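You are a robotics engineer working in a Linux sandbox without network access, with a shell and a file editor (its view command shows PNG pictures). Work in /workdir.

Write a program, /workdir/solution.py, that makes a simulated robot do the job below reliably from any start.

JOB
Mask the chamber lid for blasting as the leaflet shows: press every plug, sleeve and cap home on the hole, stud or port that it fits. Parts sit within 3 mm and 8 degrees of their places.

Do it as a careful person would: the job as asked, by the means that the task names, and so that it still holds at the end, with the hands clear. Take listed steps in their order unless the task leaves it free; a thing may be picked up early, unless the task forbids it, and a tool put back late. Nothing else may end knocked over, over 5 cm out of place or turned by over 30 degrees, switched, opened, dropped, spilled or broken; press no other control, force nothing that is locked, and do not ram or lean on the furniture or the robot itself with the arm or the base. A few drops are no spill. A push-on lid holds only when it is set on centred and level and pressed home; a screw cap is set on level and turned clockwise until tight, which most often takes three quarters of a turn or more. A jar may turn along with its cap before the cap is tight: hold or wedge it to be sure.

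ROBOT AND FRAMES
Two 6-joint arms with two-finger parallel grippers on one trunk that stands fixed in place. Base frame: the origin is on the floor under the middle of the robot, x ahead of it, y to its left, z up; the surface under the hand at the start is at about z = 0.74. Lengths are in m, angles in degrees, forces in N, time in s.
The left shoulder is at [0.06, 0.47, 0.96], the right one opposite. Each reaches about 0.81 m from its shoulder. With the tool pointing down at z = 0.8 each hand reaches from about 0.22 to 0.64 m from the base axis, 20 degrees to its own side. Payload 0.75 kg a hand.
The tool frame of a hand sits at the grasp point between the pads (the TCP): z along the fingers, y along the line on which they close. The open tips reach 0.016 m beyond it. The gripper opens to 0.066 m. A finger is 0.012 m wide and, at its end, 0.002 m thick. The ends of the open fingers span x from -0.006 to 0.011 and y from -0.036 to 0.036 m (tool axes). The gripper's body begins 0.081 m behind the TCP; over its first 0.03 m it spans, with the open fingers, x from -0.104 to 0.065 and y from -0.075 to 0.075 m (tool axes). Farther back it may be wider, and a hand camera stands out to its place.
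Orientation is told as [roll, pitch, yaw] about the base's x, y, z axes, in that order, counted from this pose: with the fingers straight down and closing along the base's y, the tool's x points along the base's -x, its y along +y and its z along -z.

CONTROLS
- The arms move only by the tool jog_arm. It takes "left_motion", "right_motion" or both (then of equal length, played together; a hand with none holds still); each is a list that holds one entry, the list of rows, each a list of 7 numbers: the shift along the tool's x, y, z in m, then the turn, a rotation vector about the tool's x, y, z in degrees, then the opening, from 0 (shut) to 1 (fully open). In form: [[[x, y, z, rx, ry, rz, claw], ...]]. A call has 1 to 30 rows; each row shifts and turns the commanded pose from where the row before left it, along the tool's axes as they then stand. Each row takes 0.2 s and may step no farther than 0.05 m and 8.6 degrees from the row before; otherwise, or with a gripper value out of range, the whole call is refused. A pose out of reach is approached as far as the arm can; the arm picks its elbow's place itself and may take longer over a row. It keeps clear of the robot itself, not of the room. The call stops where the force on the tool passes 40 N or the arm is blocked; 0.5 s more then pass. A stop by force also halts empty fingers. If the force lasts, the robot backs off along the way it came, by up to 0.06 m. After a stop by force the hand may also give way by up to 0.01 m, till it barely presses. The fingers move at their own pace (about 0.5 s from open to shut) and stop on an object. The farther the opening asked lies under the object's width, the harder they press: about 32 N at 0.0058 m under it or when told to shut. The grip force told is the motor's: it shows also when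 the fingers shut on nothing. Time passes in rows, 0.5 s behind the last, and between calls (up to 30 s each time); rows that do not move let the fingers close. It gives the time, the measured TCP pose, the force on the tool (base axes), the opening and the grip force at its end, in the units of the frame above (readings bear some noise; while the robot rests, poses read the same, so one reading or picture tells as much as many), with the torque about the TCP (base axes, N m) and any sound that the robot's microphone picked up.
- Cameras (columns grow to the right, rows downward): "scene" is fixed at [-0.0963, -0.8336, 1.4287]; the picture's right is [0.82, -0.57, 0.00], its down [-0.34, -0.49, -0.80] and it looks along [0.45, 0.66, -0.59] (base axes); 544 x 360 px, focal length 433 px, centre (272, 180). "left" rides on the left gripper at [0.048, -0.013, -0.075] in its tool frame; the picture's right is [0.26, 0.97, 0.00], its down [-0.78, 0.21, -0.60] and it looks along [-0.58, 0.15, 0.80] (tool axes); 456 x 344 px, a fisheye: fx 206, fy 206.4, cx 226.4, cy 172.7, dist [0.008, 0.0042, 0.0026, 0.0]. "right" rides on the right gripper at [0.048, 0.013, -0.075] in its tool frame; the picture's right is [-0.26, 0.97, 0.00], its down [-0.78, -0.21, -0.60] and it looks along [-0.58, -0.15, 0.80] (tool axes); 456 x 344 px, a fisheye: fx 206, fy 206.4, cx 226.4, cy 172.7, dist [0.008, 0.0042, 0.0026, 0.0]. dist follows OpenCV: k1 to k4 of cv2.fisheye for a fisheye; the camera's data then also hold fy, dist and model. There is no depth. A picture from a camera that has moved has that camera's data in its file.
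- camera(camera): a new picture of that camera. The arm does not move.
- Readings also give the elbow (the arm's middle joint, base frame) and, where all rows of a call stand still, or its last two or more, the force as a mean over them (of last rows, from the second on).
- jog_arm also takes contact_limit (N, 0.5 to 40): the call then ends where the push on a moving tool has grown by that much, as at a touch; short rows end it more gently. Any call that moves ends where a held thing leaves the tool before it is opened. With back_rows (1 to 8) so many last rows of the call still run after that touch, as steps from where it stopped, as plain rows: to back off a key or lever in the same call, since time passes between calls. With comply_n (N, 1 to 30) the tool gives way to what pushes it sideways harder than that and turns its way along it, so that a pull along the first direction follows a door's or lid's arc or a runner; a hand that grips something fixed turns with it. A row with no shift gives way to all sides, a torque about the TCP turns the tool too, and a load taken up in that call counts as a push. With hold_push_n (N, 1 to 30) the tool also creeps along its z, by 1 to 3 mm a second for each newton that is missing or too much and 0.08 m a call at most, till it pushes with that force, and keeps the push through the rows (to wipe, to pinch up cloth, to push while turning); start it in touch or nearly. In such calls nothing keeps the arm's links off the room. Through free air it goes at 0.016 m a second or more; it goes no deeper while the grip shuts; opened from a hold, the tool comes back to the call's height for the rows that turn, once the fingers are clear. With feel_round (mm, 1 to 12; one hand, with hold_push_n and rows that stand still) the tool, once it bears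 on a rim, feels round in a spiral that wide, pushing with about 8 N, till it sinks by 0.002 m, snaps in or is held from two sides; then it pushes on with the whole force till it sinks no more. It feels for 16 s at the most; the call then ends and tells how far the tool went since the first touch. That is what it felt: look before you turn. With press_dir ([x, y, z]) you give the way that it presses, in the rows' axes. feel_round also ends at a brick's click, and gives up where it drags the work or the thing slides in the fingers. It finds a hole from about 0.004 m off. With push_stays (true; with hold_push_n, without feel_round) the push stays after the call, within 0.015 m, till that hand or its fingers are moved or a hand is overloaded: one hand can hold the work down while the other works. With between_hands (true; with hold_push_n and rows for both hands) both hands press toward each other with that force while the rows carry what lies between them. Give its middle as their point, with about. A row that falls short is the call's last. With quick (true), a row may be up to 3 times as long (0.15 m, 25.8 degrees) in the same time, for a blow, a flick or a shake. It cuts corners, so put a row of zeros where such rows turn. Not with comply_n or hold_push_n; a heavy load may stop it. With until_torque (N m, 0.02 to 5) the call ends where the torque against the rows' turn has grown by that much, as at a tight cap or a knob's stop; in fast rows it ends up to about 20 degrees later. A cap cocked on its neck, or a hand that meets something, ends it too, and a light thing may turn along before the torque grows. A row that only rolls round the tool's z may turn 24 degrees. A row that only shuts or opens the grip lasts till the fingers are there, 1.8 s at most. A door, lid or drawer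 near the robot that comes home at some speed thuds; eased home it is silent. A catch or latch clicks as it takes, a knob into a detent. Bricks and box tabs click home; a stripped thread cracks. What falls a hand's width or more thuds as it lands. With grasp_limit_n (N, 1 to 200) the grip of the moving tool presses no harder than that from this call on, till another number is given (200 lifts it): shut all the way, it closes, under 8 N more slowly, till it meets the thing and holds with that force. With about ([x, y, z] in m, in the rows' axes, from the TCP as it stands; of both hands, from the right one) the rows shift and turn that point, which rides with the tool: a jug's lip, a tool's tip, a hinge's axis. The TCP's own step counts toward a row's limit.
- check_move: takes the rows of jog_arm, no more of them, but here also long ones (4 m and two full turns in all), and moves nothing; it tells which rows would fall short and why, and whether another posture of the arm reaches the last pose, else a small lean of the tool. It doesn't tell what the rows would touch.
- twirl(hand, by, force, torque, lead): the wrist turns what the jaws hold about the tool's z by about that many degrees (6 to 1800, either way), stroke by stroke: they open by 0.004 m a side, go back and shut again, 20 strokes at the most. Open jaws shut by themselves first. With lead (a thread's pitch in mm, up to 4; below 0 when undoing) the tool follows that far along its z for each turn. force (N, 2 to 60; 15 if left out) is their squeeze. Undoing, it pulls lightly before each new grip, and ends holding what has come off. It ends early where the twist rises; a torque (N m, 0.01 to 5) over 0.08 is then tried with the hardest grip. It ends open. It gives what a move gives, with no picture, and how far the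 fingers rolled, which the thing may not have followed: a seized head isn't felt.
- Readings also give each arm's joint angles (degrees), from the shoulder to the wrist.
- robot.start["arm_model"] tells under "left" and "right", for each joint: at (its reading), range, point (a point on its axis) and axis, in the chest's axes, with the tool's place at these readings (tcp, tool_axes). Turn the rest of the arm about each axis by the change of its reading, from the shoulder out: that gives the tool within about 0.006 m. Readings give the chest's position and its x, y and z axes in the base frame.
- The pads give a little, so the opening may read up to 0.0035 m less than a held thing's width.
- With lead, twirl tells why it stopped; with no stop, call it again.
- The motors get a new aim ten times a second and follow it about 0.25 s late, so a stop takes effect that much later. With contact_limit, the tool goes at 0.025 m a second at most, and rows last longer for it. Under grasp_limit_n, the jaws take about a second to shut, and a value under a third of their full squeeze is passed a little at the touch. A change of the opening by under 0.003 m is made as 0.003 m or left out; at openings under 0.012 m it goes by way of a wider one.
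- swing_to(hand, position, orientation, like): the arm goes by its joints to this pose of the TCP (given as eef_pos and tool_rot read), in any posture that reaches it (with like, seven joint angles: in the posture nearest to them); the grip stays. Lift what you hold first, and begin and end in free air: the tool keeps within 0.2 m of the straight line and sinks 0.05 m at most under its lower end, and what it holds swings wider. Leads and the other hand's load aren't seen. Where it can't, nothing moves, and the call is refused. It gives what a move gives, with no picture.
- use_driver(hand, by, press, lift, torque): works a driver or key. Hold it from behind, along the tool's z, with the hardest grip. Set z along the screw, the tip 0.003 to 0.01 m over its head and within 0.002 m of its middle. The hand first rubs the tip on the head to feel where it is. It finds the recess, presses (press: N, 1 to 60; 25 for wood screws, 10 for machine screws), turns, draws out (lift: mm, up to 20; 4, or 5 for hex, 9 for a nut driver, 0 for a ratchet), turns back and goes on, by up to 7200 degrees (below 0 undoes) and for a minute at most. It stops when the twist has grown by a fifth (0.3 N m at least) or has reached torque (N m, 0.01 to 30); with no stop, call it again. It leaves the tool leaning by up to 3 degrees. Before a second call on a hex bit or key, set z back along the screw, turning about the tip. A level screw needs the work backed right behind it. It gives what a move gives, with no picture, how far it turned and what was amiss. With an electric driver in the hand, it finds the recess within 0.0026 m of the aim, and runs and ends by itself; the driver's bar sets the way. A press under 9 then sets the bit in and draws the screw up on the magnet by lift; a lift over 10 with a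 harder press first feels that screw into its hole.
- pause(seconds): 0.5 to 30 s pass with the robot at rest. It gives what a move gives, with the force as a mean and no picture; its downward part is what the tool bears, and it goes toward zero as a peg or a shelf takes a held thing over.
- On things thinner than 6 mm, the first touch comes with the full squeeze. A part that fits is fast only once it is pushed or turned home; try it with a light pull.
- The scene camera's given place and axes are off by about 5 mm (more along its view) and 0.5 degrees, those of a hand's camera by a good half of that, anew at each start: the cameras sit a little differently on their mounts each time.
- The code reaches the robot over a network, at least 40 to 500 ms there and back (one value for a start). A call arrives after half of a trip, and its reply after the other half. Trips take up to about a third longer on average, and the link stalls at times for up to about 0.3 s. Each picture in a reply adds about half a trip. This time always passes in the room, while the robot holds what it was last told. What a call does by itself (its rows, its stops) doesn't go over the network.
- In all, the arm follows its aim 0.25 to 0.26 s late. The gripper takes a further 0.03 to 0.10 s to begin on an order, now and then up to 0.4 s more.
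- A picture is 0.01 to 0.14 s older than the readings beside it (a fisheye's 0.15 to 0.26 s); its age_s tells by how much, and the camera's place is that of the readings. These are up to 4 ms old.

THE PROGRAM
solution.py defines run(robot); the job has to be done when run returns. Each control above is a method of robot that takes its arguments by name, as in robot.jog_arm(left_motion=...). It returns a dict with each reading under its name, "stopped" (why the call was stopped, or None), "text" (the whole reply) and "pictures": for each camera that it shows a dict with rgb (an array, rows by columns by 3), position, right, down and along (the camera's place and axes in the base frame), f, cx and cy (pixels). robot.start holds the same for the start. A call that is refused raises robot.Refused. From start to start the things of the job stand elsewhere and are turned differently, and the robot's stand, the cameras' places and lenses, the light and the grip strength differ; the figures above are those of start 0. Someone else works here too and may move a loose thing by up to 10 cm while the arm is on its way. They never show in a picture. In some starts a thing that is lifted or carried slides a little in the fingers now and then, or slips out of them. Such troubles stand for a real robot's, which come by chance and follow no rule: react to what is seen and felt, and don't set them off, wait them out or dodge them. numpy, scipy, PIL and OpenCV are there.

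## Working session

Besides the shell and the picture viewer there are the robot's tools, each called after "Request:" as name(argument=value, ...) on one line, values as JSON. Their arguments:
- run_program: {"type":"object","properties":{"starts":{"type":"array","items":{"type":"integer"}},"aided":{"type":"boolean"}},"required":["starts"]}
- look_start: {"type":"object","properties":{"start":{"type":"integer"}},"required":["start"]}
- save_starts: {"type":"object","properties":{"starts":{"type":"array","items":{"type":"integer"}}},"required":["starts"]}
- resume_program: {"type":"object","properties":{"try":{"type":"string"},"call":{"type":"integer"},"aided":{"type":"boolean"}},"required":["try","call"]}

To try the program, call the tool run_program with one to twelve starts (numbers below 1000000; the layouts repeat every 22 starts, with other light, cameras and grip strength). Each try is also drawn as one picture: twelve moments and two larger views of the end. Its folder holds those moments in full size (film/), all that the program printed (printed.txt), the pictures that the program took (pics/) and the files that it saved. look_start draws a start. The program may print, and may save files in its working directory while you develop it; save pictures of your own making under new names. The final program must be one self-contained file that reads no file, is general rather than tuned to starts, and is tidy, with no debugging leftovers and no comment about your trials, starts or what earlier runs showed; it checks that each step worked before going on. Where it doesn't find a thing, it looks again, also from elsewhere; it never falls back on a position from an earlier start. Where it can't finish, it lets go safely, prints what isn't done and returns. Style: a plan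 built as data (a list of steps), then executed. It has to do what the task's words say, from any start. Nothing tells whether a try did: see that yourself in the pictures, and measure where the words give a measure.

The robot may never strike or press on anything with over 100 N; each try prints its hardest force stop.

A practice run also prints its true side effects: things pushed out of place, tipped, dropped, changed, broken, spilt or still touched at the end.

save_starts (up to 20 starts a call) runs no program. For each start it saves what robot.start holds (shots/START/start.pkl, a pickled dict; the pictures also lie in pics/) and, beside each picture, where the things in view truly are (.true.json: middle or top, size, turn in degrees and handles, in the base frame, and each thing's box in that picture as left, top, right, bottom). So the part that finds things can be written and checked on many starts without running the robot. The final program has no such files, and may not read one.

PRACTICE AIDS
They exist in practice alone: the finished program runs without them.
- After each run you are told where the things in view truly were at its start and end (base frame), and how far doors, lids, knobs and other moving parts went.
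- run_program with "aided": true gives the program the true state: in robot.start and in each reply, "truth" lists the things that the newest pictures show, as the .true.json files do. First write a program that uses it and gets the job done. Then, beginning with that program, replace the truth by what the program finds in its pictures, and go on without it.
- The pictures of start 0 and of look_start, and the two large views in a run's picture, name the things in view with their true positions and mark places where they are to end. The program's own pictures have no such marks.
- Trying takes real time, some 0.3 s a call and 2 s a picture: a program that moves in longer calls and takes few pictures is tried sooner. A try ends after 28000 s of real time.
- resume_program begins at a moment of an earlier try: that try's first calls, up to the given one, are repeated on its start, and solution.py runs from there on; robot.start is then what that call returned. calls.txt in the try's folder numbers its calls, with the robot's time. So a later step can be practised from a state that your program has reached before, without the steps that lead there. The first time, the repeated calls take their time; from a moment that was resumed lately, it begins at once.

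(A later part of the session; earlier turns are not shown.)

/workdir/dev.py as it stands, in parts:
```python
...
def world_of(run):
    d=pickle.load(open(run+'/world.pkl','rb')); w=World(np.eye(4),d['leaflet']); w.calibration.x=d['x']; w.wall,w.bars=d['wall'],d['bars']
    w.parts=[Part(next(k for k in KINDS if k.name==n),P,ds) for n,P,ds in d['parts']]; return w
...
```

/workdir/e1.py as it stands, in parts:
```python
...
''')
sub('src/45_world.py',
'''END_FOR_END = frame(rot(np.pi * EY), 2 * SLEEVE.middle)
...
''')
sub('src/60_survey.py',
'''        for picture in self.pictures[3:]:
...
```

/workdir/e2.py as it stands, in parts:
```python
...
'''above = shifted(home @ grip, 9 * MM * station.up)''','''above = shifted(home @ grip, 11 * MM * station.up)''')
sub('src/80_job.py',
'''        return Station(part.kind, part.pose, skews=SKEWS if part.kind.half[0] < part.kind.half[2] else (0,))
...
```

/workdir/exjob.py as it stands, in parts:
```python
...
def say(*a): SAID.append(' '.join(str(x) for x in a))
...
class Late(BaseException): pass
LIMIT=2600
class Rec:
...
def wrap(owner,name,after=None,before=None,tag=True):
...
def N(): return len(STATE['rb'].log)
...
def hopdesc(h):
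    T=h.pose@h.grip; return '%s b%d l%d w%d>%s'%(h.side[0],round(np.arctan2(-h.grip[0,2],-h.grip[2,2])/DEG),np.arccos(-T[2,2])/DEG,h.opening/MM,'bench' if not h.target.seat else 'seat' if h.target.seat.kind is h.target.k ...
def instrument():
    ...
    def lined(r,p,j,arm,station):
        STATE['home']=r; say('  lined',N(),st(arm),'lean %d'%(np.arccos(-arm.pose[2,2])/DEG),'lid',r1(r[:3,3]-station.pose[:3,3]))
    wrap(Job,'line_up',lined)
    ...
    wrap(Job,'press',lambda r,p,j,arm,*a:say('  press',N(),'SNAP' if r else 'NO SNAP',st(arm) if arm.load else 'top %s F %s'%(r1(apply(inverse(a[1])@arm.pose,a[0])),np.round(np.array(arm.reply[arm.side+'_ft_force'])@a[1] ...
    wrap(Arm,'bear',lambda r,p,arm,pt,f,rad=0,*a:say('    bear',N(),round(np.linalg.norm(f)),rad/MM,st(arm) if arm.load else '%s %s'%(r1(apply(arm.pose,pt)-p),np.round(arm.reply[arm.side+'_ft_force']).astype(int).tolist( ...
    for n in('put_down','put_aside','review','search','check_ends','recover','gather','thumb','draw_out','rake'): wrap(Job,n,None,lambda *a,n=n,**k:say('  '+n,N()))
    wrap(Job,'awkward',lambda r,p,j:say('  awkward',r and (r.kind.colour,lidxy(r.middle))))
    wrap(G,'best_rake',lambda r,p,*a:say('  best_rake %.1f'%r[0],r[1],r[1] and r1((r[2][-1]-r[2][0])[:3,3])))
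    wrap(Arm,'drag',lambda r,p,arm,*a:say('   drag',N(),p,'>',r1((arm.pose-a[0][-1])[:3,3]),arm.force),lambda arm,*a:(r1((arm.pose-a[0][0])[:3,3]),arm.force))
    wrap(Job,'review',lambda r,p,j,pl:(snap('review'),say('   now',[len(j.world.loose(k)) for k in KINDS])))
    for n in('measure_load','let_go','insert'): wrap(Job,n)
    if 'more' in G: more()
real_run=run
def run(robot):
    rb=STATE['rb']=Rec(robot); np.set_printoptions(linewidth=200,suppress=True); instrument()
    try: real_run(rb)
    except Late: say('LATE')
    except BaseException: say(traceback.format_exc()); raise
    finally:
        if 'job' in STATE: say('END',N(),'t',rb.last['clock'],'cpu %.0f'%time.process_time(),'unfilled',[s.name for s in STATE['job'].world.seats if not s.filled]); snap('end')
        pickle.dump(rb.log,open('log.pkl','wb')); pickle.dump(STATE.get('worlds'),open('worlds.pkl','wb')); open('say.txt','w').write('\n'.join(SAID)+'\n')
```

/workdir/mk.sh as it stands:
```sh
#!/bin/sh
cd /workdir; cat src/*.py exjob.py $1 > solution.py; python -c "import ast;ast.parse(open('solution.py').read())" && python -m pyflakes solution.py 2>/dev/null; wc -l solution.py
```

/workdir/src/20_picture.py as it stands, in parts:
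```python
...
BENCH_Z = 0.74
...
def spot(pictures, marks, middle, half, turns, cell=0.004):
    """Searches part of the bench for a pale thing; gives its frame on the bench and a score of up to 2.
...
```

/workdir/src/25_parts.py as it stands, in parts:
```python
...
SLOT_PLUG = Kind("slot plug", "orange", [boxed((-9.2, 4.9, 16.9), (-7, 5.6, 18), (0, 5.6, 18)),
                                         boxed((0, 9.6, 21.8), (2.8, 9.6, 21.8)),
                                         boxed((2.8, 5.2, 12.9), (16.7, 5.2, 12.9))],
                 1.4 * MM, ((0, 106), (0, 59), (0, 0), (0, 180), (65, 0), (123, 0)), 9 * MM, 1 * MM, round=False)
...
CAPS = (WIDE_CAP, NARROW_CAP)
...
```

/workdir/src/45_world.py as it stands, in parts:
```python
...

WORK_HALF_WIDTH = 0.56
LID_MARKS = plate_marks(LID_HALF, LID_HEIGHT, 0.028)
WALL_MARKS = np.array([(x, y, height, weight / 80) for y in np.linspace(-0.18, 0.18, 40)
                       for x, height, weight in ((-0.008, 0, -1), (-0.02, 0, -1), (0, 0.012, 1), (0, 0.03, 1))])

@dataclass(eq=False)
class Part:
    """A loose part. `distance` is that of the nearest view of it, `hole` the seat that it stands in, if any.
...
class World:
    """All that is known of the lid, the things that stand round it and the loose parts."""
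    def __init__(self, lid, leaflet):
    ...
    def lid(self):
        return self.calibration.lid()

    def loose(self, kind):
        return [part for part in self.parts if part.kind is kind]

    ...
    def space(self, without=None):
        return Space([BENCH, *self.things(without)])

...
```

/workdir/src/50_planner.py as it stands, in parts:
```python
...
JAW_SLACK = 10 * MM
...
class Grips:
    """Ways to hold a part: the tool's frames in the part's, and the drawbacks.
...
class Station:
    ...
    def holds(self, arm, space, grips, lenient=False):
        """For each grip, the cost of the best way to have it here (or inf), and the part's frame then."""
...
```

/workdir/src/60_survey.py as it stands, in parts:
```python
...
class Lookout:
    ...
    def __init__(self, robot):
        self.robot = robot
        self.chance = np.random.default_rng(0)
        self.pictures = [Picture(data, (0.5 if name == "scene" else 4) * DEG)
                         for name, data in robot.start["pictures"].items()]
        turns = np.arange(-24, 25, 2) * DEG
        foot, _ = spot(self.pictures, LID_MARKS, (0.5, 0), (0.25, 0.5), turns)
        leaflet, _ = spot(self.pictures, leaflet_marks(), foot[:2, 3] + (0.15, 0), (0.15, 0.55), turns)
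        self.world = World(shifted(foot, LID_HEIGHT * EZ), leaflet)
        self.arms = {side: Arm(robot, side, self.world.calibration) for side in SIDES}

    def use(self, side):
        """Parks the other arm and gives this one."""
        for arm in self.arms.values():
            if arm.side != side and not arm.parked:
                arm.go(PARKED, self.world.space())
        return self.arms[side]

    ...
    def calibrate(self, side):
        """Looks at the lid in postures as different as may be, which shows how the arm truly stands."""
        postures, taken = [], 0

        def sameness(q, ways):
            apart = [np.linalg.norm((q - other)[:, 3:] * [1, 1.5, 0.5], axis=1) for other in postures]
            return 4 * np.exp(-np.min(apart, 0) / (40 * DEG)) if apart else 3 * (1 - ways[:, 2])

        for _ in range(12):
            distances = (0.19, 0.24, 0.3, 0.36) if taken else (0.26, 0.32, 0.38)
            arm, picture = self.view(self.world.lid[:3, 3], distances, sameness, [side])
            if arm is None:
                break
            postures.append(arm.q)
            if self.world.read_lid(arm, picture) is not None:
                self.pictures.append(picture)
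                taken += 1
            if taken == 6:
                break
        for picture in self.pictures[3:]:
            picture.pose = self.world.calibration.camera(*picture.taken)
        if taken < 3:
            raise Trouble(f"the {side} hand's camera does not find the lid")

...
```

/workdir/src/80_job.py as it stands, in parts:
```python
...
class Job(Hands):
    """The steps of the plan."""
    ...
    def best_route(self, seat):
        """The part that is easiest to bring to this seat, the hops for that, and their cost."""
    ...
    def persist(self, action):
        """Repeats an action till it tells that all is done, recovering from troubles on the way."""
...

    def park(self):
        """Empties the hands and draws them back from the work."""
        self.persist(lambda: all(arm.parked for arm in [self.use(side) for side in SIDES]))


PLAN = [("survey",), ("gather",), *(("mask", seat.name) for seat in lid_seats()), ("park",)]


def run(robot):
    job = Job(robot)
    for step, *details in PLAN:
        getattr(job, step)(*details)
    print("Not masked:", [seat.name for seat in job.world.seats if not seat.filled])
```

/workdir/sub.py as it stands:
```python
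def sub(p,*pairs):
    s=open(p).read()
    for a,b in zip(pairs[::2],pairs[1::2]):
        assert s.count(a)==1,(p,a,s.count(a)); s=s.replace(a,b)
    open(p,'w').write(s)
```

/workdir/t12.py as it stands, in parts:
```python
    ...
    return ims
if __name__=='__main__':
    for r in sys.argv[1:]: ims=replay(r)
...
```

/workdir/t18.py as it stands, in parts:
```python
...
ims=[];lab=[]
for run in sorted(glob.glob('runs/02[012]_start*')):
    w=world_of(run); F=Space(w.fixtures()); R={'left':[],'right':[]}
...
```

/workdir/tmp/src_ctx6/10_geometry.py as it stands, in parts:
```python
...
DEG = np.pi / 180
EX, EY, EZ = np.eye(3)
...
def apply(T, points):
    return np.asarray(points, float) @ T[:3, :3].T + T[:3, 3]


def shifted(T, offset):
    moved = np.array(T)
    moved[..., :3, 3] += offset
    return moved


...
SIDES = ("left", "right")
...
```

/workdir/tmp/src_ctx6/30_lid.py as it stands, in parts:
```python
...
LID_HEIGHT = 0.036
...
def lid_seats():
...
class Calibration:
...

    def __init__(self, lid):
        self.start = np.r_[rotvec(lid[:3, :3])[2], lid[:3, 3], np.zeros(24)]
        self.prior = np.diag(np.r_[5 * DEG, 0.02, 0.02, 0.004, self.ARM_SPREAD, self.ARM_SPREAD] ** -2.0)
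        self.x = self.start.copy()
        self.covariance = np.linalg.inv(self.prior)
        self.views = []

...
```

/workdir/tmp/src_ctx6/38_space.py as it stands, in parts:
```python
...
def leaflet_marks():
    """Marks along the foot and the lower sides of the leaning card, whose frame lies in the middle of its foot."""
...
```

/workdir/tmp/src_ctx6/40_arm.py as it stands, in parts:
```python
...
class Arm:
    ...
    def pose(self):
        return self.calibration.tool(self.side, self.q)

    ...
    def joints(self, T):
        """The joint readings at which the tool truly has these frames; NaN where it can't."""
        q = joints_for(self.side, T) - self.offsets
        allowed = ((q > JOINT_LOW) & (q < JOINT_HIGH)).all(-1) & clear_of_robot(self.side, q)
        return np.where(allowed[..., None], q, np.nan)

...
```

```bash
cd /workdir && cat > e5.py <<'EOF'
from sub import sub
sub('exjob.py',"""        STATE['home']=r; say('  lined'""","""        if r is None: return say('  lined',N(),'SLID')
        STATE['home']=r; say('  lined'""")
sub('exjob.py',"""    if 'more' in G: more()""","""    wrap(G,'lip_shadow',lambda r,p,*a:r is not None and say('  lip',N(),round(r,2)),tag=False)
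    if 'more' in G: more()""")
sub('exjob.py',"""'cpu %.0f'%time.process_time(),""","""'cpu %.0f'%time.process_time(),'MB',__import__('resource').getrusage(0).ru_maxrss//1024,""")
sub('exjob.py',"LIMIT=2600","LIMIT=3000")
sub('src/30_lid.py',"""    def __init__(self, lid):
        self.start =""","""    def __init__(self, lid):
        self.restart(lid)

    def restart(self, lid):
        self.start =""")
sub('src/45_world.py','''@dataclass(eq=False)
class Part:''','''def find_lid(pictures):
    """The lid's rough frame, from a search over the whole bench."""
    foot, _ = spot(pictures, LID_MARKS, (0.5, 0), (0.25, 0.5), ROUGH_TURNS)
    return shifted(foot, LID_HEIGHT * EZ)


@dataclass(eq=False)
class Part:''','''WORK_HALF_WIDTH = 0.56
''','''WORK_HALF_WIDTH = 0.56
ROUGH_TURNS = np.arange(-24, 25, 2) * DEG
''')
sub('src/60_survey.py','''        turns = np.arange(-24, 25, 2) * DEG
        foot, _ = spot(self.pictures, LID_MARKS, (0.5, 0), (0.25, 0.5), turns)
        leaflet, _ = spot(self.pictures, leaflet_marks(), foot[:2, 3] + (0.15, 0), (0.15, 0.55), turns)
        self.world = World(shifted(foot, LID_HEIGHT * EZ), leaflet)
''','''        lid = find_lid(self.pictures)
        leaflet, _ = spot(self.pictures, leaflet_marks(), lid[:2, 3] + (0.15, 0), (0.15, 0.55), ROUGH_TURNS)
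        self.world = World(lid, leaflet)
''','''        postures, taken = [], 0

        def sameness''','''        postures, misses, taken = [], [], 0

        def sameness''','''                taken += 1
            if taken == 6:''','''                taken += 1
            elif not self.world.calibration.views:
                misses.append(picture)
                self.world.calibration.restart(find_lid(self.pictures + misses))
            if taken == 6:''')
sub('src/80_job.py','''    def park(self):
        """Empties the hands and draws them back from the work."""
        self.persist(lambda: all(arm.parked for arm in [self.use(side) for side in SIDES]))


PLAN = [("survey",), ("gather",), *(("mask", seat.name) for seat in lid_seats()), ("park",)]


def run(robot):
    job = Job(robot)
    for step, *details in PLAN:
        getattr(job, step)(*details)
    print("Not masked:", [seat.name for seat in job.world.seats if not seat.filled])
''','''    def park(self):
        """Empties the hands and draws them back from the work."""
        self.persist(lambda: all(arm.parked for arm in [self.use(side) for side in SIDES]))


SEAT_NAMES = [seat.name for seat in lid_seats()]
PLAN = [("survey",), ("gather",), *(("mask", name) for name in SEAT_NAMES)]


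def run(robot):
    job = Job(robot)
    try:
        for step, *details in PLAN:
            getattr(job, step)(*details)
    except (Trouble, robot.Refused) as trouble:
        print(f"Gave up: {trouble}")
    job.park()
    bare = [seat.name for seat in job.world.seats if not seat.filled]
    print("Not masked: " + ", ".join(bare) if bare else "The lid is masked.")
''')
EOF
python e5.py; ./mk.sh; cat t7.py | head -30
```

```text
2373 solution.py
from dev import *
import multiprocessing as mp
class FA(Arm):
    def __init__(s,side,cal): s.side,s.calibration=side,cal
def spots(solids,lid,n):
    g=np.stack(np.meshgrid(np.arange(-.18,.2,.01),np.arange(-.45,.45,.01)),-1).reshape(-1,2); P=apply(lid,np.c_[g,np.full(len(g),-.03)])
    room=np.minimum(solids.distance(P),.08); r=np.array([np.linalg.norm((P-SHOULDER[h])[:,:2],axis=1) for h in SIDES]); out=[]
    for k in range(n):
        for pen in (abs(r[0]-.42)*.15,abs(r[1]-.42)*.15,np.maximum(r.max(0)-.52,0)*.6):
            sc=room-pen-.03*np.linalg.norm(g,axis=1)
            for o in out: sc[np.linalg.norm((P-o)[:,:2],axis=1)<.06]=-1
            out.append(np.r_[P[sc.argmax(),:2],BENCH_Z])
    return out
def desc(h,arms):
    T=h.pose@h.grip; a=T[:3,2]; ln=np.arccos(-a[2])/DEG; beta=np.arctan2(-h.grip[0,2],-h.grip[2,2])/DEG
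    return '%s%s%d(l%d)>%s'%(h.side[0].upper(),'e' if h.width>.025 and h.target.kind in(SMALL_PLUG,LARGE_PLUG,SLEEVE) else 'b',round(beta),round(ln),'st' if not h.target.seat else 'S' if h.target.seat.kind is h.target.kind else 'hole')
def one(run):
    s=int(run.split('start')[1]); w=world_of(run); W=w.lid; arms={h:FA(h,w.calibration) for h in SIDES}; t0=time.time(); out=[]; H=[]
    for seat in w.seats:
        k=seat.kind; c=[p for p in w.parts if p.kind is k]
        if not c: continue
        p=min(c,key=lambda p:np.linalg.norm(p.middle-(W@seat.home)[:3,3])); w.parts.remove(p); sp=w.space(); sol=Space(w.fixtures()+[x for o in w.parts for x in piece_solids(o.kind,o.pose)])
        start=Station(k,p.pose,skews=(0,) if k in(WIDE_CAP,NARROW_CAP) else (0,-12,12,-24,24)); goal=Station(k,W@seat.home,seat)
        stops=[Station(k,W@x.home,x) for x in w.seats if k is SMALL_PLUG and x.kind is LARGE_PLUG]
        r,c=find_route(arms,sp,start,goal,stops)
        if c>6:
            stops+=[Station(k,k.resting(rest,y*DEG,P)) for P in spots(sol,W,1) for rest in k.rests[:3 if k is SLOT_PLUG else 2 if k is SLEEVE else 1] for y in range(0,360,30 if rest[1] or k is SLOT_PLUG else 360)]
            r,c=find_route(arms,sp,start,goal,stops)
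        if c>13:
            m=apply(inverse(W),p.middle); out.append(' '.join(map(str,['  HARD',s,k.colour,seat.name,'%.1f'%c,'at',(m[:2]/MM).round(),'zyaw',round(np.arctan2(p.pose[1,2],p.pose[0,2])/DEG),'r',[round(float(np.linalg.norm((p.middle-SHOULDER[h])[:2])),2) for h in SIDES],'start',[round(float(start.holds(arms[h],sp,grips_for(k))[0].min()),1) for h in SIDES],'goal',[round(float(goal.holds(arms[h],sp,grips_for(k))[0].min()),1) for h in SIDES],'near %.0f'%(sol.distance(apply(p.pose,k.points)).min()/MM),' '.join(desc(h,arms) for h in r)])))
```

```bash
cd /workdir && python - <<'EOF'
from sub import sub
sub('src/80_job.py','''PLAN = [("survey",), ("gather",), *(("mask", name) for name in SEAT_NAMES)]''','''# The seats stand in the leaflet's order, and come up a second time in case one is still bare.
PLAN = [("survey",), ("gather",), *(("mask", name) for name in 2 * SEAT_NAMES)]''')
EOF
cat > t41.py <<'EOF'
from dev import *
import multiprocessing as mp
class FA(Arm):
    def __init__(s,side,cal): s.side,s.calibration=side,cal
def job_of(w):
    j=Job.__new__(Job); j.world=w; j.chance=np.random.default_rng(0); j.arms={h:FA(h,w.calibration) for h in SIDES}
    if not len(w.mat):
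        g=apply(w.lid,np.moveaxis(np.mgrid[-.17:.15:.01,-.45:.45:.01,0:1],0,-1).reshape(-1,3)); g[:,2]=BENCH_Z; w.mat=g
    return j
def desc(j,h):
    T=h.pose@h.grip; s='%s b%d l%d'%(h.side[0],round(np.arctan2(-h.grip[0,2],-h.grip[2,2])/DEG),np.arccos(-T[2,2])/DEG)
    a=j.arms[h.side]; g=Grips(h.grip[None],np.array([[h.opening,h.width+JAW_SLACK]]),np.zeros(1)); c,f=h.target.holds(a,j.world.space(),g,True); T=f[0]@h.grip
    return s+'>%s(l%d e%d)'%('bench%d'%(np.arccos(h.target.pose[2,2])/DEG) if not h.target.seat else 'seat' if h.target.seat.kind is h.target.kind else 'hole',np.arccos(-T[2,2])/DEG,a.joints(T)[2]/DEG if np.isfinite(c[0]) else -1)
def one(run):
    s=int(run.split('start')[1]); j=job_of(world_of(run)); w=j.world; out=[]
    for seat in w.seats:
        if w.loose(seat.kind):
            if seat.kind in (SLOT_PLUG,*CAPS) or 'all' in sys.argv:
                p,r,c=j.best_route(seat)
                if seat.kind is SLOT_PLUG or c>7: out.append('%s %.1f %s'%(seat.kind.colour,c,[desc(j,h) for h in r]))
            else: p=w.loose(seat.kind)[0]
            w.parts.remove(p)
        seat.filled=True
    return s%22,out
if __name__=='__main__':
    runs={int(r.split('start')[1])%22:r for r in sorted(glob.glob('runs/02[012]_start*')) if glob.glob(r+'/world.pkl')}
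    with mp.Pool(2) as P:
        for s,out in P.imap(one,[runs[k] for k in sorted(runs)]): print(s,' | '.join(out).replace("'",''),flush=True)
EOF
OMP_NUM_THREADS=1 OPENBLAS_NUM_THREADS=1 timeout 570 python t41.py 2>&1 | tail -30
```

```text
0 orange inf [] | red inf []
1 orange 6.4 [r b-90 l17>bench59(l30 e107), r b-40 l19>seat(l40 e56)]
2 orange 5.8 [r b-100 l6>bench59(l41 e91), r b-35 l24>seat(l35 e78)]
3 orange 5.6 [r b-90 l15>bench59(l30 e106), r b-30 l29>seat(l29 e109)]
4 orange 7.1 [l b-115 l8>bench59(l55 e73), l b20 l39>seat(l19 e105)]
5 orange 5.5 [r b-85 l20>bench59(l25 e106), r b-35 l24>seat(l35 e95)]
6 orange 6.0 [r b90 l15>bench59(l30 e81), r b-35 l24>seat(l35 e70)]
7 orange 7.4 [r b-85 l21>bench59(l25 e81), l b-45 l14>seat(l45 e52)] | red 7.0 [r b0 l0>bench0(l0 e96), r b-40 l40>seat(l40 e58)]
8 orange 6.1 [r b100 l8>bench59(l41 e102), r b-35 l24>seat(l35 e69)]
9 orange 5.7 [r b-90 l16>bench59(l30 e108), r b-35 l24>seat(l35 e63)] | red inf []
10 orange 5.7 [r b-90 l16>bench59(l30 e99), r b-35 l24>seat(l35 e69)]
11 orange 5.6 [l b-90 l15>bench59(l30 e103), l b-35 l24>seat(l35 e74)]
12 orange 5.6 [r b-85 l21>bench59(l25 e92), r b-35 l24>seat(l35 e104)]
13 orange 6.4 [r b-85 l21>bench59(l25 e118), r b-40 l19>seat(l40 e54)]
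14 orange 6.5 [r b-90 l16>bench59(l30 e110), r b-35 l24>seat(l35 e62)] | red inf []
15 orange 6.7 [r b-105 l1>bench59(l45 e105), l b-35 l24>seat(l35 e69)]
16 orange 5.6 [r b-80 l25>bench59(l21 e104), r b-20 l39>seat(l19 e101)]
17 orange 5.8 [r b90 l13>bench59(l30 e114), r b-35 l24>seat(l35 e93)]
18 orange 5.9 [r b90 l16>bench59(l30 e103), r b-35 l24>seat(l35 e69)] | yellow inf []
19 orange 5.8 [r b-80 l25>bench59(l21 e88), l b-35 l24>seat(l35 e57)]
20 orange 8.4 [r b-90 l15>bench59(l30 e83), l b45 l14>seat(l45 e50)] | red 8.7 [l b-15 l15>bench0(l14 e72), r b-40 l40>seat(l40 e54)]
21 orange 5.7 [r b-85 l21>bench59(l25 e83), r b-35 l24>seat(l35 e103)]
```

```bash
cd /workdir && ./mk.sh
```

```text
2374 solution.py
```

Request:
run_program(starts=[230,238,231,239,222,234,220,240])

```text
start 230: the program ran to its end; ended at 1496 s after 711 calls; force stops 0; side effects: none; picture: runs/028_start230/film.png
truly, at the start (base frame, m): small masking plug middle [0.509, 0.167, 0.747], turned 113.0 degrees; small masking plug middle [0.291, 0.024, 0.747], turned -178.0 degrees; small masking plug middle [0.359, 0.038, 0.747], turned -85.0 degrees; small masking plug middle [0.578, 0.123, 0.747], turned 114.0 degrees; large masking plug middle [0.389, -0.038, 0.749], turned -127.0 degrees; large masking plug middle [0.613, 0.004, 0.749], turned 116.0 degrees; large masking plug middle [0.354, -0.105, 0.749], turned -133.0 degrees; stud sleeve middle [0.535, 0.266, 0.747], turned -128.0 degrees; stud sleeve middle [0.445, 0.114, 0.747], turned 160.0 degrees; slot plug middle [0.461, -0.231, 0.749], turned 172.0 degrees; wide port cap middle [0.63, 0.235, 0.747], turned -117.0 degrees; wide port cap middle [0.324, -0.025, 0.747], turned -1.0 degrees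; narrow port cap middle [0.328, 0.096, 0.747], turned 78.0 degrees; narrow port cap middle [0.366, -0.42, 0.747], turned 7.0 degrees
truly, at the end (base frame, m): small masking plug middle [0.441, 0.064, 0.78], turned 163.0 degrees; small masking plug middle [0.549, 0.064, 0.78], turned 102.0 degrees; small masking plug middle [0.549, -0.144, 0.78], turned -106.0 degrees; small masking plug middle [0.441, -0.144, 0.78], turned 163.0 degrees; large masking plug middle [0.447, -0.092, 0.78], turned 123.0 degrees; large masking plug middle [0.448, -0.04, 0.781], turned 104.0 degrees; large masking plug middle [0.447, 0.012, 0.78], turned -166.0 degrees; stud sleeve middle [0.487, 0.016, 0.789], turned -175.0 degrees; stud sleeve middle [0.487, -0.096, 0.789], turned 178.0 degrees; slot plug middle [0.487, -0.04, 0.792], turned 90.0 degrees; wide port cap middle [0.533, -0.076, 0.806], turned 122.0 degrees; wide port cap middle [0.533, -0.004, 0.806], turned 45.0 degrees; narrow port cap middle [0.501, 0.071, 0.811], turned 78.0 degrees; narrow port cap middle [0.501, -0.151, 0.811], turned 97.0 degrees; pole rod middle [0.525, 0.687, 0.782], turned -90.0 degrees; pole rod middle [0.525, 0.739, 0.782], turned -90.0 degrees
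The lid is masked.

start 238: the program ran to its end; ended at 2016 s after 791 calls; force stops 0; side effects: none; picture: runs/028_start238/film.png
truly, at the start (base frame, m): small masking plug middle [0.637, 0.189, 0.747], turned -39.0 degrees; small masking plug middle [0.33, 0.253, 0.747], turned -177.0 degrees; small masking plug middle [0.611, 0.112, 0.747], turned 33.0 degrees; small masking plug middle [0.531, 0.194, 0.747], turned 107.0 degrees; large masking plug middle [0.314, -0.112, 0.749], turned -55.0 degrees; large masking plug middle [0.509, -0.226, 0.749], turned 119.0 degrees; large masking plug middle [0.493, -0.339, 0.749], turned -96.0 degrees; stud sleeve middle [0.378, 0.112, 0.747], turned 76.0 degrees; slot plug middle [0.529, -0.25, 0.749], turned -53.0 degrees; wide port cap middle [0.338, -0.024, 0.747], turned -162.0 degrees; wide port cap middle [0.491, -0.461, 0.747], turned -9.0 degrees; narrow port cap middle [0.468, 0.315, 0.747], turned -163.0 degrees; narrow port cap middle [0.634, -0.035, 0.747], turned -121.0 degrees
truly, at the end (base frame, m): small masking plug middle [0.441, -0.144, 0.781], turned -64.0 degrees; small masking plug middle [0.549, 0.064, 0.78], turned 110.0 degrees; small masking plug middle [0.441, 0.064, 0.781], turned 144.0 degrees; large masking plug middle [0.447, -0.04, 0.78], turned 179.0 degrees; large masking plug middle [0.447, -0.091, 0.781], turned 123.0 degrees; large masking plug middle [0.447, 0.012, 0.78], turned -159.0 degrees; stud sleeve middle [0.487, 0.016, 0.789], turned 172.0 degrees; stud sleeve middle [0.487, -0.096, 0.789], turned -142.0 degrees; slot plug middle [0.487, -0.04, 0.792], turned 90.0 degrees; wide port cap middle [0.533, -0.076, 0.806], turned -153.0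 degrees; wide port cap middle [0.533, -0.004, 0.806], turned -22.0 degrees; narrow port cap middle [0.501, 0.071, 0.811], turned -90.0 degrees; narrow port cap middle [0.501, -0.151, 0.811], turned 107.0 degrees; pole rod middle [0.525, 0.687, 0.782], turned -90.0 degrees; pole rod middle [0.525, 0.739, 0.782], turned -90.0 degrees
The lid is masked.

start 231: the program ran to its end; ended at 2014 s after 946 calls; force stops 0; side effects: none; picture: runs/028_start231/film.png
truly, at the start (base frame, m): small masking plug middle [0.559, 0.354, 0.747], turned 3.0 degrees; small masking plug middle [0.443, 0.28, 0.747], turned 145.0 degrees; small masking plug middle [0.553, 0.311, 0.747], turned 98.0 degrees; small masking plug middle [0.608, 0.176, 0.747], turned -112.0 degrees; large masking plug middle [0.61, 0.018, 0.749], turned 126.0 degrees; large masking plug middle [0.357, -0.334, 0.749], turned 177.0 degrees; large masking plug middle [0.521, -0.242, 0.749], turned 51.0 degrees; stud sleeve middle [0.674, 0.088, 0.747], turned 82.0 degrees; stud sleeve middle [0.411, 0.087, 0.747], turned 37.0 degrees; slot plug middle [0.354, 0.107, 0.749], turned 106.0 degrees; wide port cap middle [0.369, 0.517, 0.747], turned 3.0 degrees; wide port cap middle [0.542, -0.175, 0.747], turned -33.0 degrees; narrow port cap middle [0.633, 0.355, 0.747], turned 117.0 degrees; narrow port cap middle [0.314, -0.282, 0.747], turned -170.0 degrees; leaflet middle [0.7, -0.239, 0.873], turned -92.0 degrees
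truly, at the end (base frame, m): small masking plug middle [0.441, 0.164, 0.78], turned -152.0 degrees; small masking plug middle [0.549, -0.044, 0.78], turned 114.0 degrees; small masking plug middle [0.549, 0.165, 0.781], turned 101.0 degrees; small masking plug middle [0.441, -0.045, 0.781], turned 143.0 degrees; large masking plug middle [0.447, 0.007, 0.781], turned 148.0 degrees; large masking plug middle [0.447, 0.06, 0.78], turned -146.0 degrees; large masking plug middle [0.447, 0.112, 0.78], turned -136.0 degrees; stud sleeve middle [0.487, 0.004, 0.789], turned 178.0 degrees; stud sleeve middle [0.487, 0.116, 0.789], turned -174.0 degrees; slot plug middle [0.487, 0.06, 0.793], turned 90.0 degrees; wide port cap middle [0.533, 0.096, 0.806], turned -80.0 degrees; wide port cap middle [0.533, 0.024, 0.806], turned 130.0 degrees; narrow port cap middle [0.501, 0.171, 0.811], turned -147.0 degrees; narrow port cap middle [0.501, -0.051, 0.811], turned -156.0 degrees; filament middle [0.44, 0.749, 0.756], turned -90.0 degrees
The lid is masked.

start 239: the program ran to its end; ended at 1576 s after 729 calls; force stops 0; side effects: none; picture: runs/028_start239/film.png
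truly, at the start (base frame, m): small masking plug middle [0.357, 0.336, 0.747], turned 77.0 degrees; small masking plug middle [0.431, 0.173, 0.747], turned -173.0 degrees; small masking plug middle [0.309, 0.243, 0.747], turned 154.0 degrees; large masking plug middle [0.383, -0.024, 0.749], turned 90.0 degrees; large masking plug middle [0.593, 0.023, 0.749], turned 140.0 degrees; large masking plug middle [0.347, -0.175, 0.749], turned 93.0 degrees; stud sleeve middle [0.529, 0.252, 0.747], turned 10.0 degrees; stud sleeve middle [0.369, 0.059, 0.747], turned -35.0 degrees; slot plug middle [0.314, -0.096, 0.749], turned 89.0 degrees; wide port cap middle [0.731, 0.218, 0.747], turned 60.0 degrees; wide port cap middle [0.346, 0.129, 0.747], turned -69.0 degrees; narrow port cap middle [0.459, 0.403, 0.747], turned -118.0 degrees; narrow port cap middle [0.479, -0.333, 0.747], turned -8.0 degrees; leaflet middle [0.694, -0.277, 0.873], turned -89.0 degrees
truly, at the end (base frame, m): small masking plug middle [0.549, 0.114, 0.78], turned 93.0 degrees; small masking plug middle [0.442, -0.094, 0.78], turned 139.0 degrees; small masking plug middle [0.441, 0.114, 0.78], turned -157.0 degrees; small masking plug middle [0.549, -0.094, 0.78], turned 107.0 degrees; large masking plug middle [0.447, 0.01, 0.78], turned 171.0 degrees; large masking plug middle [0.447, 0.062, 0.78], turned 99.0 degrees; large masking plug middle [0.446, -0.042, 0.781], turned 171.0 degrees; stud sleeve middle [0.487, 0.066, 0.789], turned 174.0 degrees; stud sleeve middle [0.487, -0.046, 0.789], turned 164.0 degrees; slot plug middle [0.487, 0.01, 0.792], turned 90.0 degrees; wide port cap middle [0.533, -0.026, 0.806], turned 84.0 degrees; wide port cap middle [0.533, 0.046, 0.806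], turned 4.0 degrees; narrow port cap middle [0.501, 0.121, 0.811], turned -17.0 degrees; narrow port cap middle [0.501, -0.101, 0.811], turned -71.0 degrees
The lid is masked.

start 222: the program ran to its end; ended at 1613 s after 672 calls; force stops 0; side effects: none; picture: runs/028_start222/film.png
truly, at the start (base frame, m): small masking plug middle [0.339, 0.427, 0.747], turned -124.0 degrees; small masking plug middle [0.332, -0.024, 0.747], turned 137.0 degrees; small masking plug middle [0.365, 0.376, 0.747], turned 120.0 degrees; large masking plug middle [0.483, -0.239, 0.749], turned 172.0 degrees; large masking plug middle [0.262, -0.064, 0.749], turned 155.0 degrees; large masking plug middle [0.534, -0.215, 0.749], turned 139.0 degrees; stud sleeve middle [0.302, 0.06, 0.747], turned 153.0 degrees; stud sleeve middle [0.6, 0.16, 0.747], turned 174.0 degrees; slot plug middle [0.346, -0.128, 0.749], turned 102.0 degrees; wide port cap middle [0.451, 0.298, 0.747], turned 179.0 degrees; wide port cap middle [0.278, -0.129, 0.747], turned -171.0 degrees; narrow port cap middle [0.519, 0.386, 0.747], turned 85.0 degrees; narrow port cap middle [0.271, -0.344, 0.747], turned 9.0 degrees
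truly, at the end (base frame, m): small masking plug middle [0.499, 0.064, 0.78], turned 98.0 degrees; small masking plug middle [0.391, 0.064, 0.78], turned 57.0 degrees; small masking plug middle [0.499, -0.144, 0.78], turned 121.0 degrees; small masking plug middle [0.391, -0.144, 0.78], turned 79.0 degrees; large masking plug middle [0.397, -0.04, 0.78], turned 167.0 degrees; large masking plug middle [0.398, 0.012, 0.781], turned 169.0 degrees; large masking plug middle [0.397, -0.091, 0.781], turned 161.0 degrees; stud sleeve middle [0.437, 0.016, 0.789], turned -172.0 degrees; stud sleeve middle [0.437, -0.096, 0.789], turned -167.0 degrees; slot plug middle [0.437, -0.04, 0.792], turned 90.0 degrees; wide port cap middle [0.483, -0.004, 0.806], turned 71.0 degrees; wide port cap middle [0.483, -0.076, 0.806], turned 153.0 degrees; narrow port cap middle [0.451, 0.071, 0.811], turned 58.0 degrees; narrow port cap middle [0.451, -0.151, 0.811], turned 154.0 degrees; pole rod middle [0.475, 0.687, 0.782], turned -90.0 degrees; pole rod middle [0.475, 0.739, 0.782], turned -90.0 degrees
The lid is masked.

start 234: the program ran to its end; ended at 1991 s after 888 calls; force stops 1, the hardest at 40 N; side effects: none; picture: runs/028_start234/film.png
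truly, at the start (base frame, m): small masking plug middle [0.535, 0.287, 0.747], turned 132.0 degrees; small masking plug middle [0.496, 0.356, 0.747], turned 71.0 degrees; small masking plug middle [0.272, 0.107, 0.747], turned 155.0 degrees; small masking plug middle [0.417, 0.427, 0.747], turned 110.0 degrees; large masking plug middle [0.423, -0.268, 0.749], turned -120.0 degrees; large masking plug middle [0.506, -0.405, 0.749], turned -110.0 degrees; large masking plug middle [0.345, -0.132, 0.749], turned -119.0 degrees; stud sleeve middle [0.479, 0.206, 0.747], turned 103.0 degrees; stud sleeve middle [0.274, 0.296, 0.747], turned -97.0 degrees; slot plug middle [0.27, -0.325, 0.749], turned 63.0 degrees; wide port cap middle [0.319, 0.039, 0.747], turned -40.0 degrees; wide port cap middle [0.55, 0.025, 0.747], turned -131.0 degrees; narrow port cap middle [0.609, 0.121, 0.747], turned 65.0 degrees; narrow port cap middle [0.286, -0.077, 0.747], turned -52.0 degrees; leaflet middle [0.664, -0.251, 0.873], turned -88.0 degrees
truly, at the end (base frame, m): small masking plug middle [0.499, 0.114, 0.78], turned 77.0 degrees; small masking plug middle [0.499, -0.094, 0.78], turned 153.0 degrees; small masking plug middle [0.391, -0.094, 0.78], turned 160.0 degrees; large masking plug middle [0.397, 0.011, 0.781], turned -172.0 degrees; large masking plug middle [0.397, 0.062, 0.78], turned -92.0 degrees; large masking plug middle [0.397, -0.042, 0.78], turned 178.0 degrees; stud sleeve middle [0.437, 0.066, 0.789], turned 166.0 degrees; stud sleeve middle [0.437, -0.046, 0.789], turned 145.0 degrees; slot plug middle [0.437, 0.01, 0.792], turned -90.0 degrees; wide port cap middle [0.483, 0.046, 0.806], turned -75.0 degrees; wide port cap middle [0.483, -0.026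, 0.806], turned -159.0 degrees; narrow port cap middle [0.451, -0.101, 0.811], turned -116.0 degrees; narrow port cap middle [0.451, 0.121, 0.811], turned 109.0 degrees
The lid is masked.

start 220: the program ran to its end; ended at 1798 s after 818 calls; force stops 0; side effects: none; picture: runs/028_start220/film.png
truly, at the start (base frame, m): small masking plug middle [0.26, 0.234, 0.747], turned -28.0 degrees; small masking plug middle [0.539, -0.086, 0.747], turned 98.0 degrees; small masking plug middle [0.468, 0.143, 0.747], turned 161.0 degrees; large masking plug middle [0.269, -0.126, 0.749], turned 148.0 degrees; large masking plug middle [0.348, -0.503, 0.749], turned -94.0 degrees; large masking plug middle [0.487, -0.315, 0.749], turned 50.0 degrees; stud sleeve middle [0.552, -0.138, 0.747], turned 26.0 degrees; stud sleeve middle [0.329, 0.235, 0.747], turned -11.0 degrees; slot plug middle [0.299, -0.388, 0.749], turned 166.0 degrees; wide port cap middle [0.612, -0.038, 0.747], turned -178.0 degrees; wide port cap middle [0.309, -0.231, 0.747], turned 69.0 degrees; narrow port cap middle [0.317, 0.355, 0.747], turned 40.0 degrees; narrow port cap middle [0.428, -0.403, 0.747], turned -36.0 degrees
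truly, at the end (base frame, m): small masking plug middle [0.499, -0.244, 0.78], turned 24.0 degrees; small masking plug middle [0.499, -0.036, 0.78], turned 111.0 degrees; small masking plug middle [0.391, -0.036, 0.78], turned 180.0 degrees; small masking plug middle [0.391, -0.244, 0.78], turned 5.0 degrees; large masking plug middle [0.396, -0.141, 0.781], turned 126.0 degrees; large masking plug middle [0.396, -0.088, 0.781], turned -169.0 degrees; large masking plug middle [0.397, -0.192, 0.781], turned 141.0 degrees; stud sleeve middle [0.437, -0.084, 0.789], turned 145.0 degrees; stud sleeve middle [0.437, -0.196, 0.789], turned 120.0 degrees; slot plug middle [0.437, -0.14, 0.792], turned 90.0 degrees; wide port cap middle [0.483, -0.176, 0.806], turned 43.0 degrees; wide port cap middle [0.483, -0.104, 0.806], turned -28.0 degrees; narrow port cap middle [0.451, -0.029, 0.811], turned -53.0 degrees; narrow port cap middle [0.451, -0.251, 0.811], turned 27.0 degrees; pole rod middle [0.475, 0.587, 0.782], turned -90.0 degrees; pole rod middle [0.475, 0.639, 0.782], turned -90.0 degrees
The lid is masked.

start 240: the program ran to its end; ended at 1974 s after 862 calls; force stops 0; side effects: none; picture: runs/028_start240/film.png
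truly, at the start (base frame, m): small masking plug middle [0.503, 0.39, 0.747], turned -66.0 degrees; small masking plug middle [0.389, 0.381, 0.747], turned 112.0 degrees; small masking plug middle [0.428, 0.05, 0.747], turned 174.0 degrees; small masking plug middle [0.444, 0.007, 0.747], turned 13.0 degrees; large masking plug middle [0.367, -0.37, 0.749], turned -125.0 degrees; large masking plug middle [0.346, -0.21, 0.749], turned -112.0 degrees; large masking plug middle [0.577, -0.449, 0.749], turned -104.0 degrees; stud sleeve middle [0.638, 0.406, 0.747], turned -115.0 degrees; stud sleeve middle [0.517, 0.258, 0.747], turned 96.0 degrees; slot plug middle [0.361, -0.11, 0.749], turned 153.0 degrees; wide port cap middle [0.638, 0.224, 0.747], turned 147.0 degrees; wide port cap middle [0.507, -0.334, 0.747], turned 178.0 degrees; narrow port cap middle [0.529, 0.319, 0.747], turned -98.0 degrees; narrow port cap middle [0.378, -0.266, 0.747], turned -17.0 degrees
truly, at the end (base frame, m): small masking plug middle [0.598, 0.114, 0.781], turned 100.0 degrees; small masking plug middle [0.491, -0.094, 0.78], turned 5.0 degrees; small masking plug middle [0.599, -0.094, 0.781], turned -85.0 degrees; small masking plug middle [0.491, 0.114, 0.78], turned 179.0 degrees; large masking plug middle [0.497, 0.01, 0.78], turned -149.0 degrees; large masking plug middle [0.497, 0.062, 0.78], turned -147.0 degrees; large masking plug middle [0.497, -0.042, 0.78], turned -172.0 degrees; stud sleeve middle [0.537, -0.046, 0.789], turned -143.0 degrees; stud sleeve middle [0.537, 0.066, 0.789], turned -179.0 degrees; slot plug middle [0.537, 0.01, 0.792], turned 90.0 degrees; wide port cap middle [0.583, -0.026, 0.806], turned -95.0 degrees; wide port cap middle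 [0.583, 0.046, 0.806], turned 153.0 degrees; narrow port cap middle [0.551, -0.101, 0.811], turned -39.0 degrees; narrow port cap middle [0.551, 0.121, 0.811], turned -26.0 degrees
The lid is masked.
```

```bash
cd /workdir
rm -rf tmp/src_028; cp -r src tmp/src_028
for d in runs/028_start*; do echo "#### $d"; grep -E "TROUB|STOP|HEARD|REACH|END|LATE|fetch|rake|enter .* False|search|SLID|REFUSED|draw_out" $d/say.txt | cut -c1-150; done
```

```text
#### runs/028_start220
  !! TROUBLE 64 take a small plug is not as it was seen
   STOPPED 90 enter stopped in row 18 (left hand): the held thing left the tool; the commanded pose is now the measured one
  !! TROUBLE 91 insert a small plug slipped out
 fetch 193 green [94.3, 53.2]
 fetch 276 green [174.6, -21.1]
   REACH 288 put_down right hand out of reach, approached as far as the arm can: row 20 (row 20: the arm would meet the robot's body; short by 0.008 m
  !! TROUBLE 289 put_down the hand did not get there
 fetch 464 white [112.6, 0.0]
  search 542
 fetch 549 white [-107.9, 373.9]
  !! TROUBLE 551 fetch a sleeve is not as it was seen
 fetch 603 orange [-142.6, -249.7]
 fetch 710 red [167.1, 100.9]
END 818 t 1798.4 cpu 164 MB 618 unfilled []
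#### runs/028_start222
END 672 t 1613.1 cpu 85 MB 700 unfilled []
#### runs/028_start230
 fetch 55 blue [117.9, 43.0]
  best_rake 2.5 left [29.1, 28.0, -3.1]
  rake 58
 fetch 66 blue [150.0, 61.9]
  search 348
END 711 t 1495.6 cpu 108 MB 340 unfilled []
#### runs/028_start231
 fetch 56 blue [115.1, -41.6]
  best_rake 2.2 left [24.7, 35.9, -1.5]
  rake 60
 fetch 69 white [179.5, 27.7]
 fetch 404 blue [141.4, 7.6]
 fetch 694 red [37.9, 36.3]
  draw_out 703
   HEARD 705 draw_out heard: pop
 fetch 773 red [38.0, 36.4]
  draw_out 785
   HEARD 786 draw_out heard: pop
 fetch 822 red [49.0, -233.7]
END 946 t 2014.1 cpu 162 MB 506 unfilled []
#### runs/028_start234
 fetch 61 red [104.6, 13.8]
  best_rake 1.7 left [19.7, 39.9, -0.4]
  rake 63
   STOPPED 112 press stopped in row 3 (left hand): the force on the tool passed its limit at 40 N (the readings are from after the stop); the commande
 fetch 607 orange [-8.0, -0.0]
  draw_out 617
 fetch 724 red [115.7, 39.0]
END 888 t 1991.2 cpu 144 MB 510 unfilled []
#### runs/028_start238
 fetch 56 yellow [139.3, 4.8]
  best_rake 4.4 right [-10.2, -38.2, -2.2]
  rake 59
  !! TROUBLE 68 rake a narrow cap did not budge
 fetch 69 yellow [140.4, 7.5]
  best_rake 4.6 right [-7.9, -39.5, -1.7]
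  rake 71
  !! TROUBLE 79 rake a narrow cap did not budge
 fetch 80 yellow [139.9, 6.7]
  best_rake 5.8 right [-7.9, -39.4, -1.6]
  rake 82
 fetch 91 yellow [125.5, -14.0]
 fetch 224 green [115.6, 150.6]
 fetch 287 green [141.6, 230.1]
  !! TROUBLE 737 take a narrow cap lies the other way up
END 791 t 2016.2 cpu 138 MB 339 unfilled []
#### runs/028_start239
 fetch 59 blue [98.8, 11.9]
  best_rake 3.7 left [16.4, 44.8, 0.8]
  rake 61
 fetch 71 blue [94.7, 32.5]
  best_rake 1.9 left [18.4, 41.6, 0.5]
  rake 73
 fetch 81 blue [95.1, 62.5]
  !! TROUBLE 297 take a large plug is not as it was seen
  search 371
 fetch 624 red [237.4, 209.9]
END 729 t 1576.5 cpu 179 MB 430 unfilled []
#### runs/028_start240
  !! TROUBLE 155 take a small plug is not as it was seen
 fetch 155 green [-103.3, -2.8]
  search 237
 fetch 602 red [91.6, 214.7]
 fetch 620 red [-170.2, -9.1]
 fetch 640 red [-170.5, 121.4]
 fetch 659 red [-170.7, 121.2]
 fetch 787 yellow [-17.3, 309.9]
END 862 t 1973.5 cpu 146 MB 844 unfilled []
```

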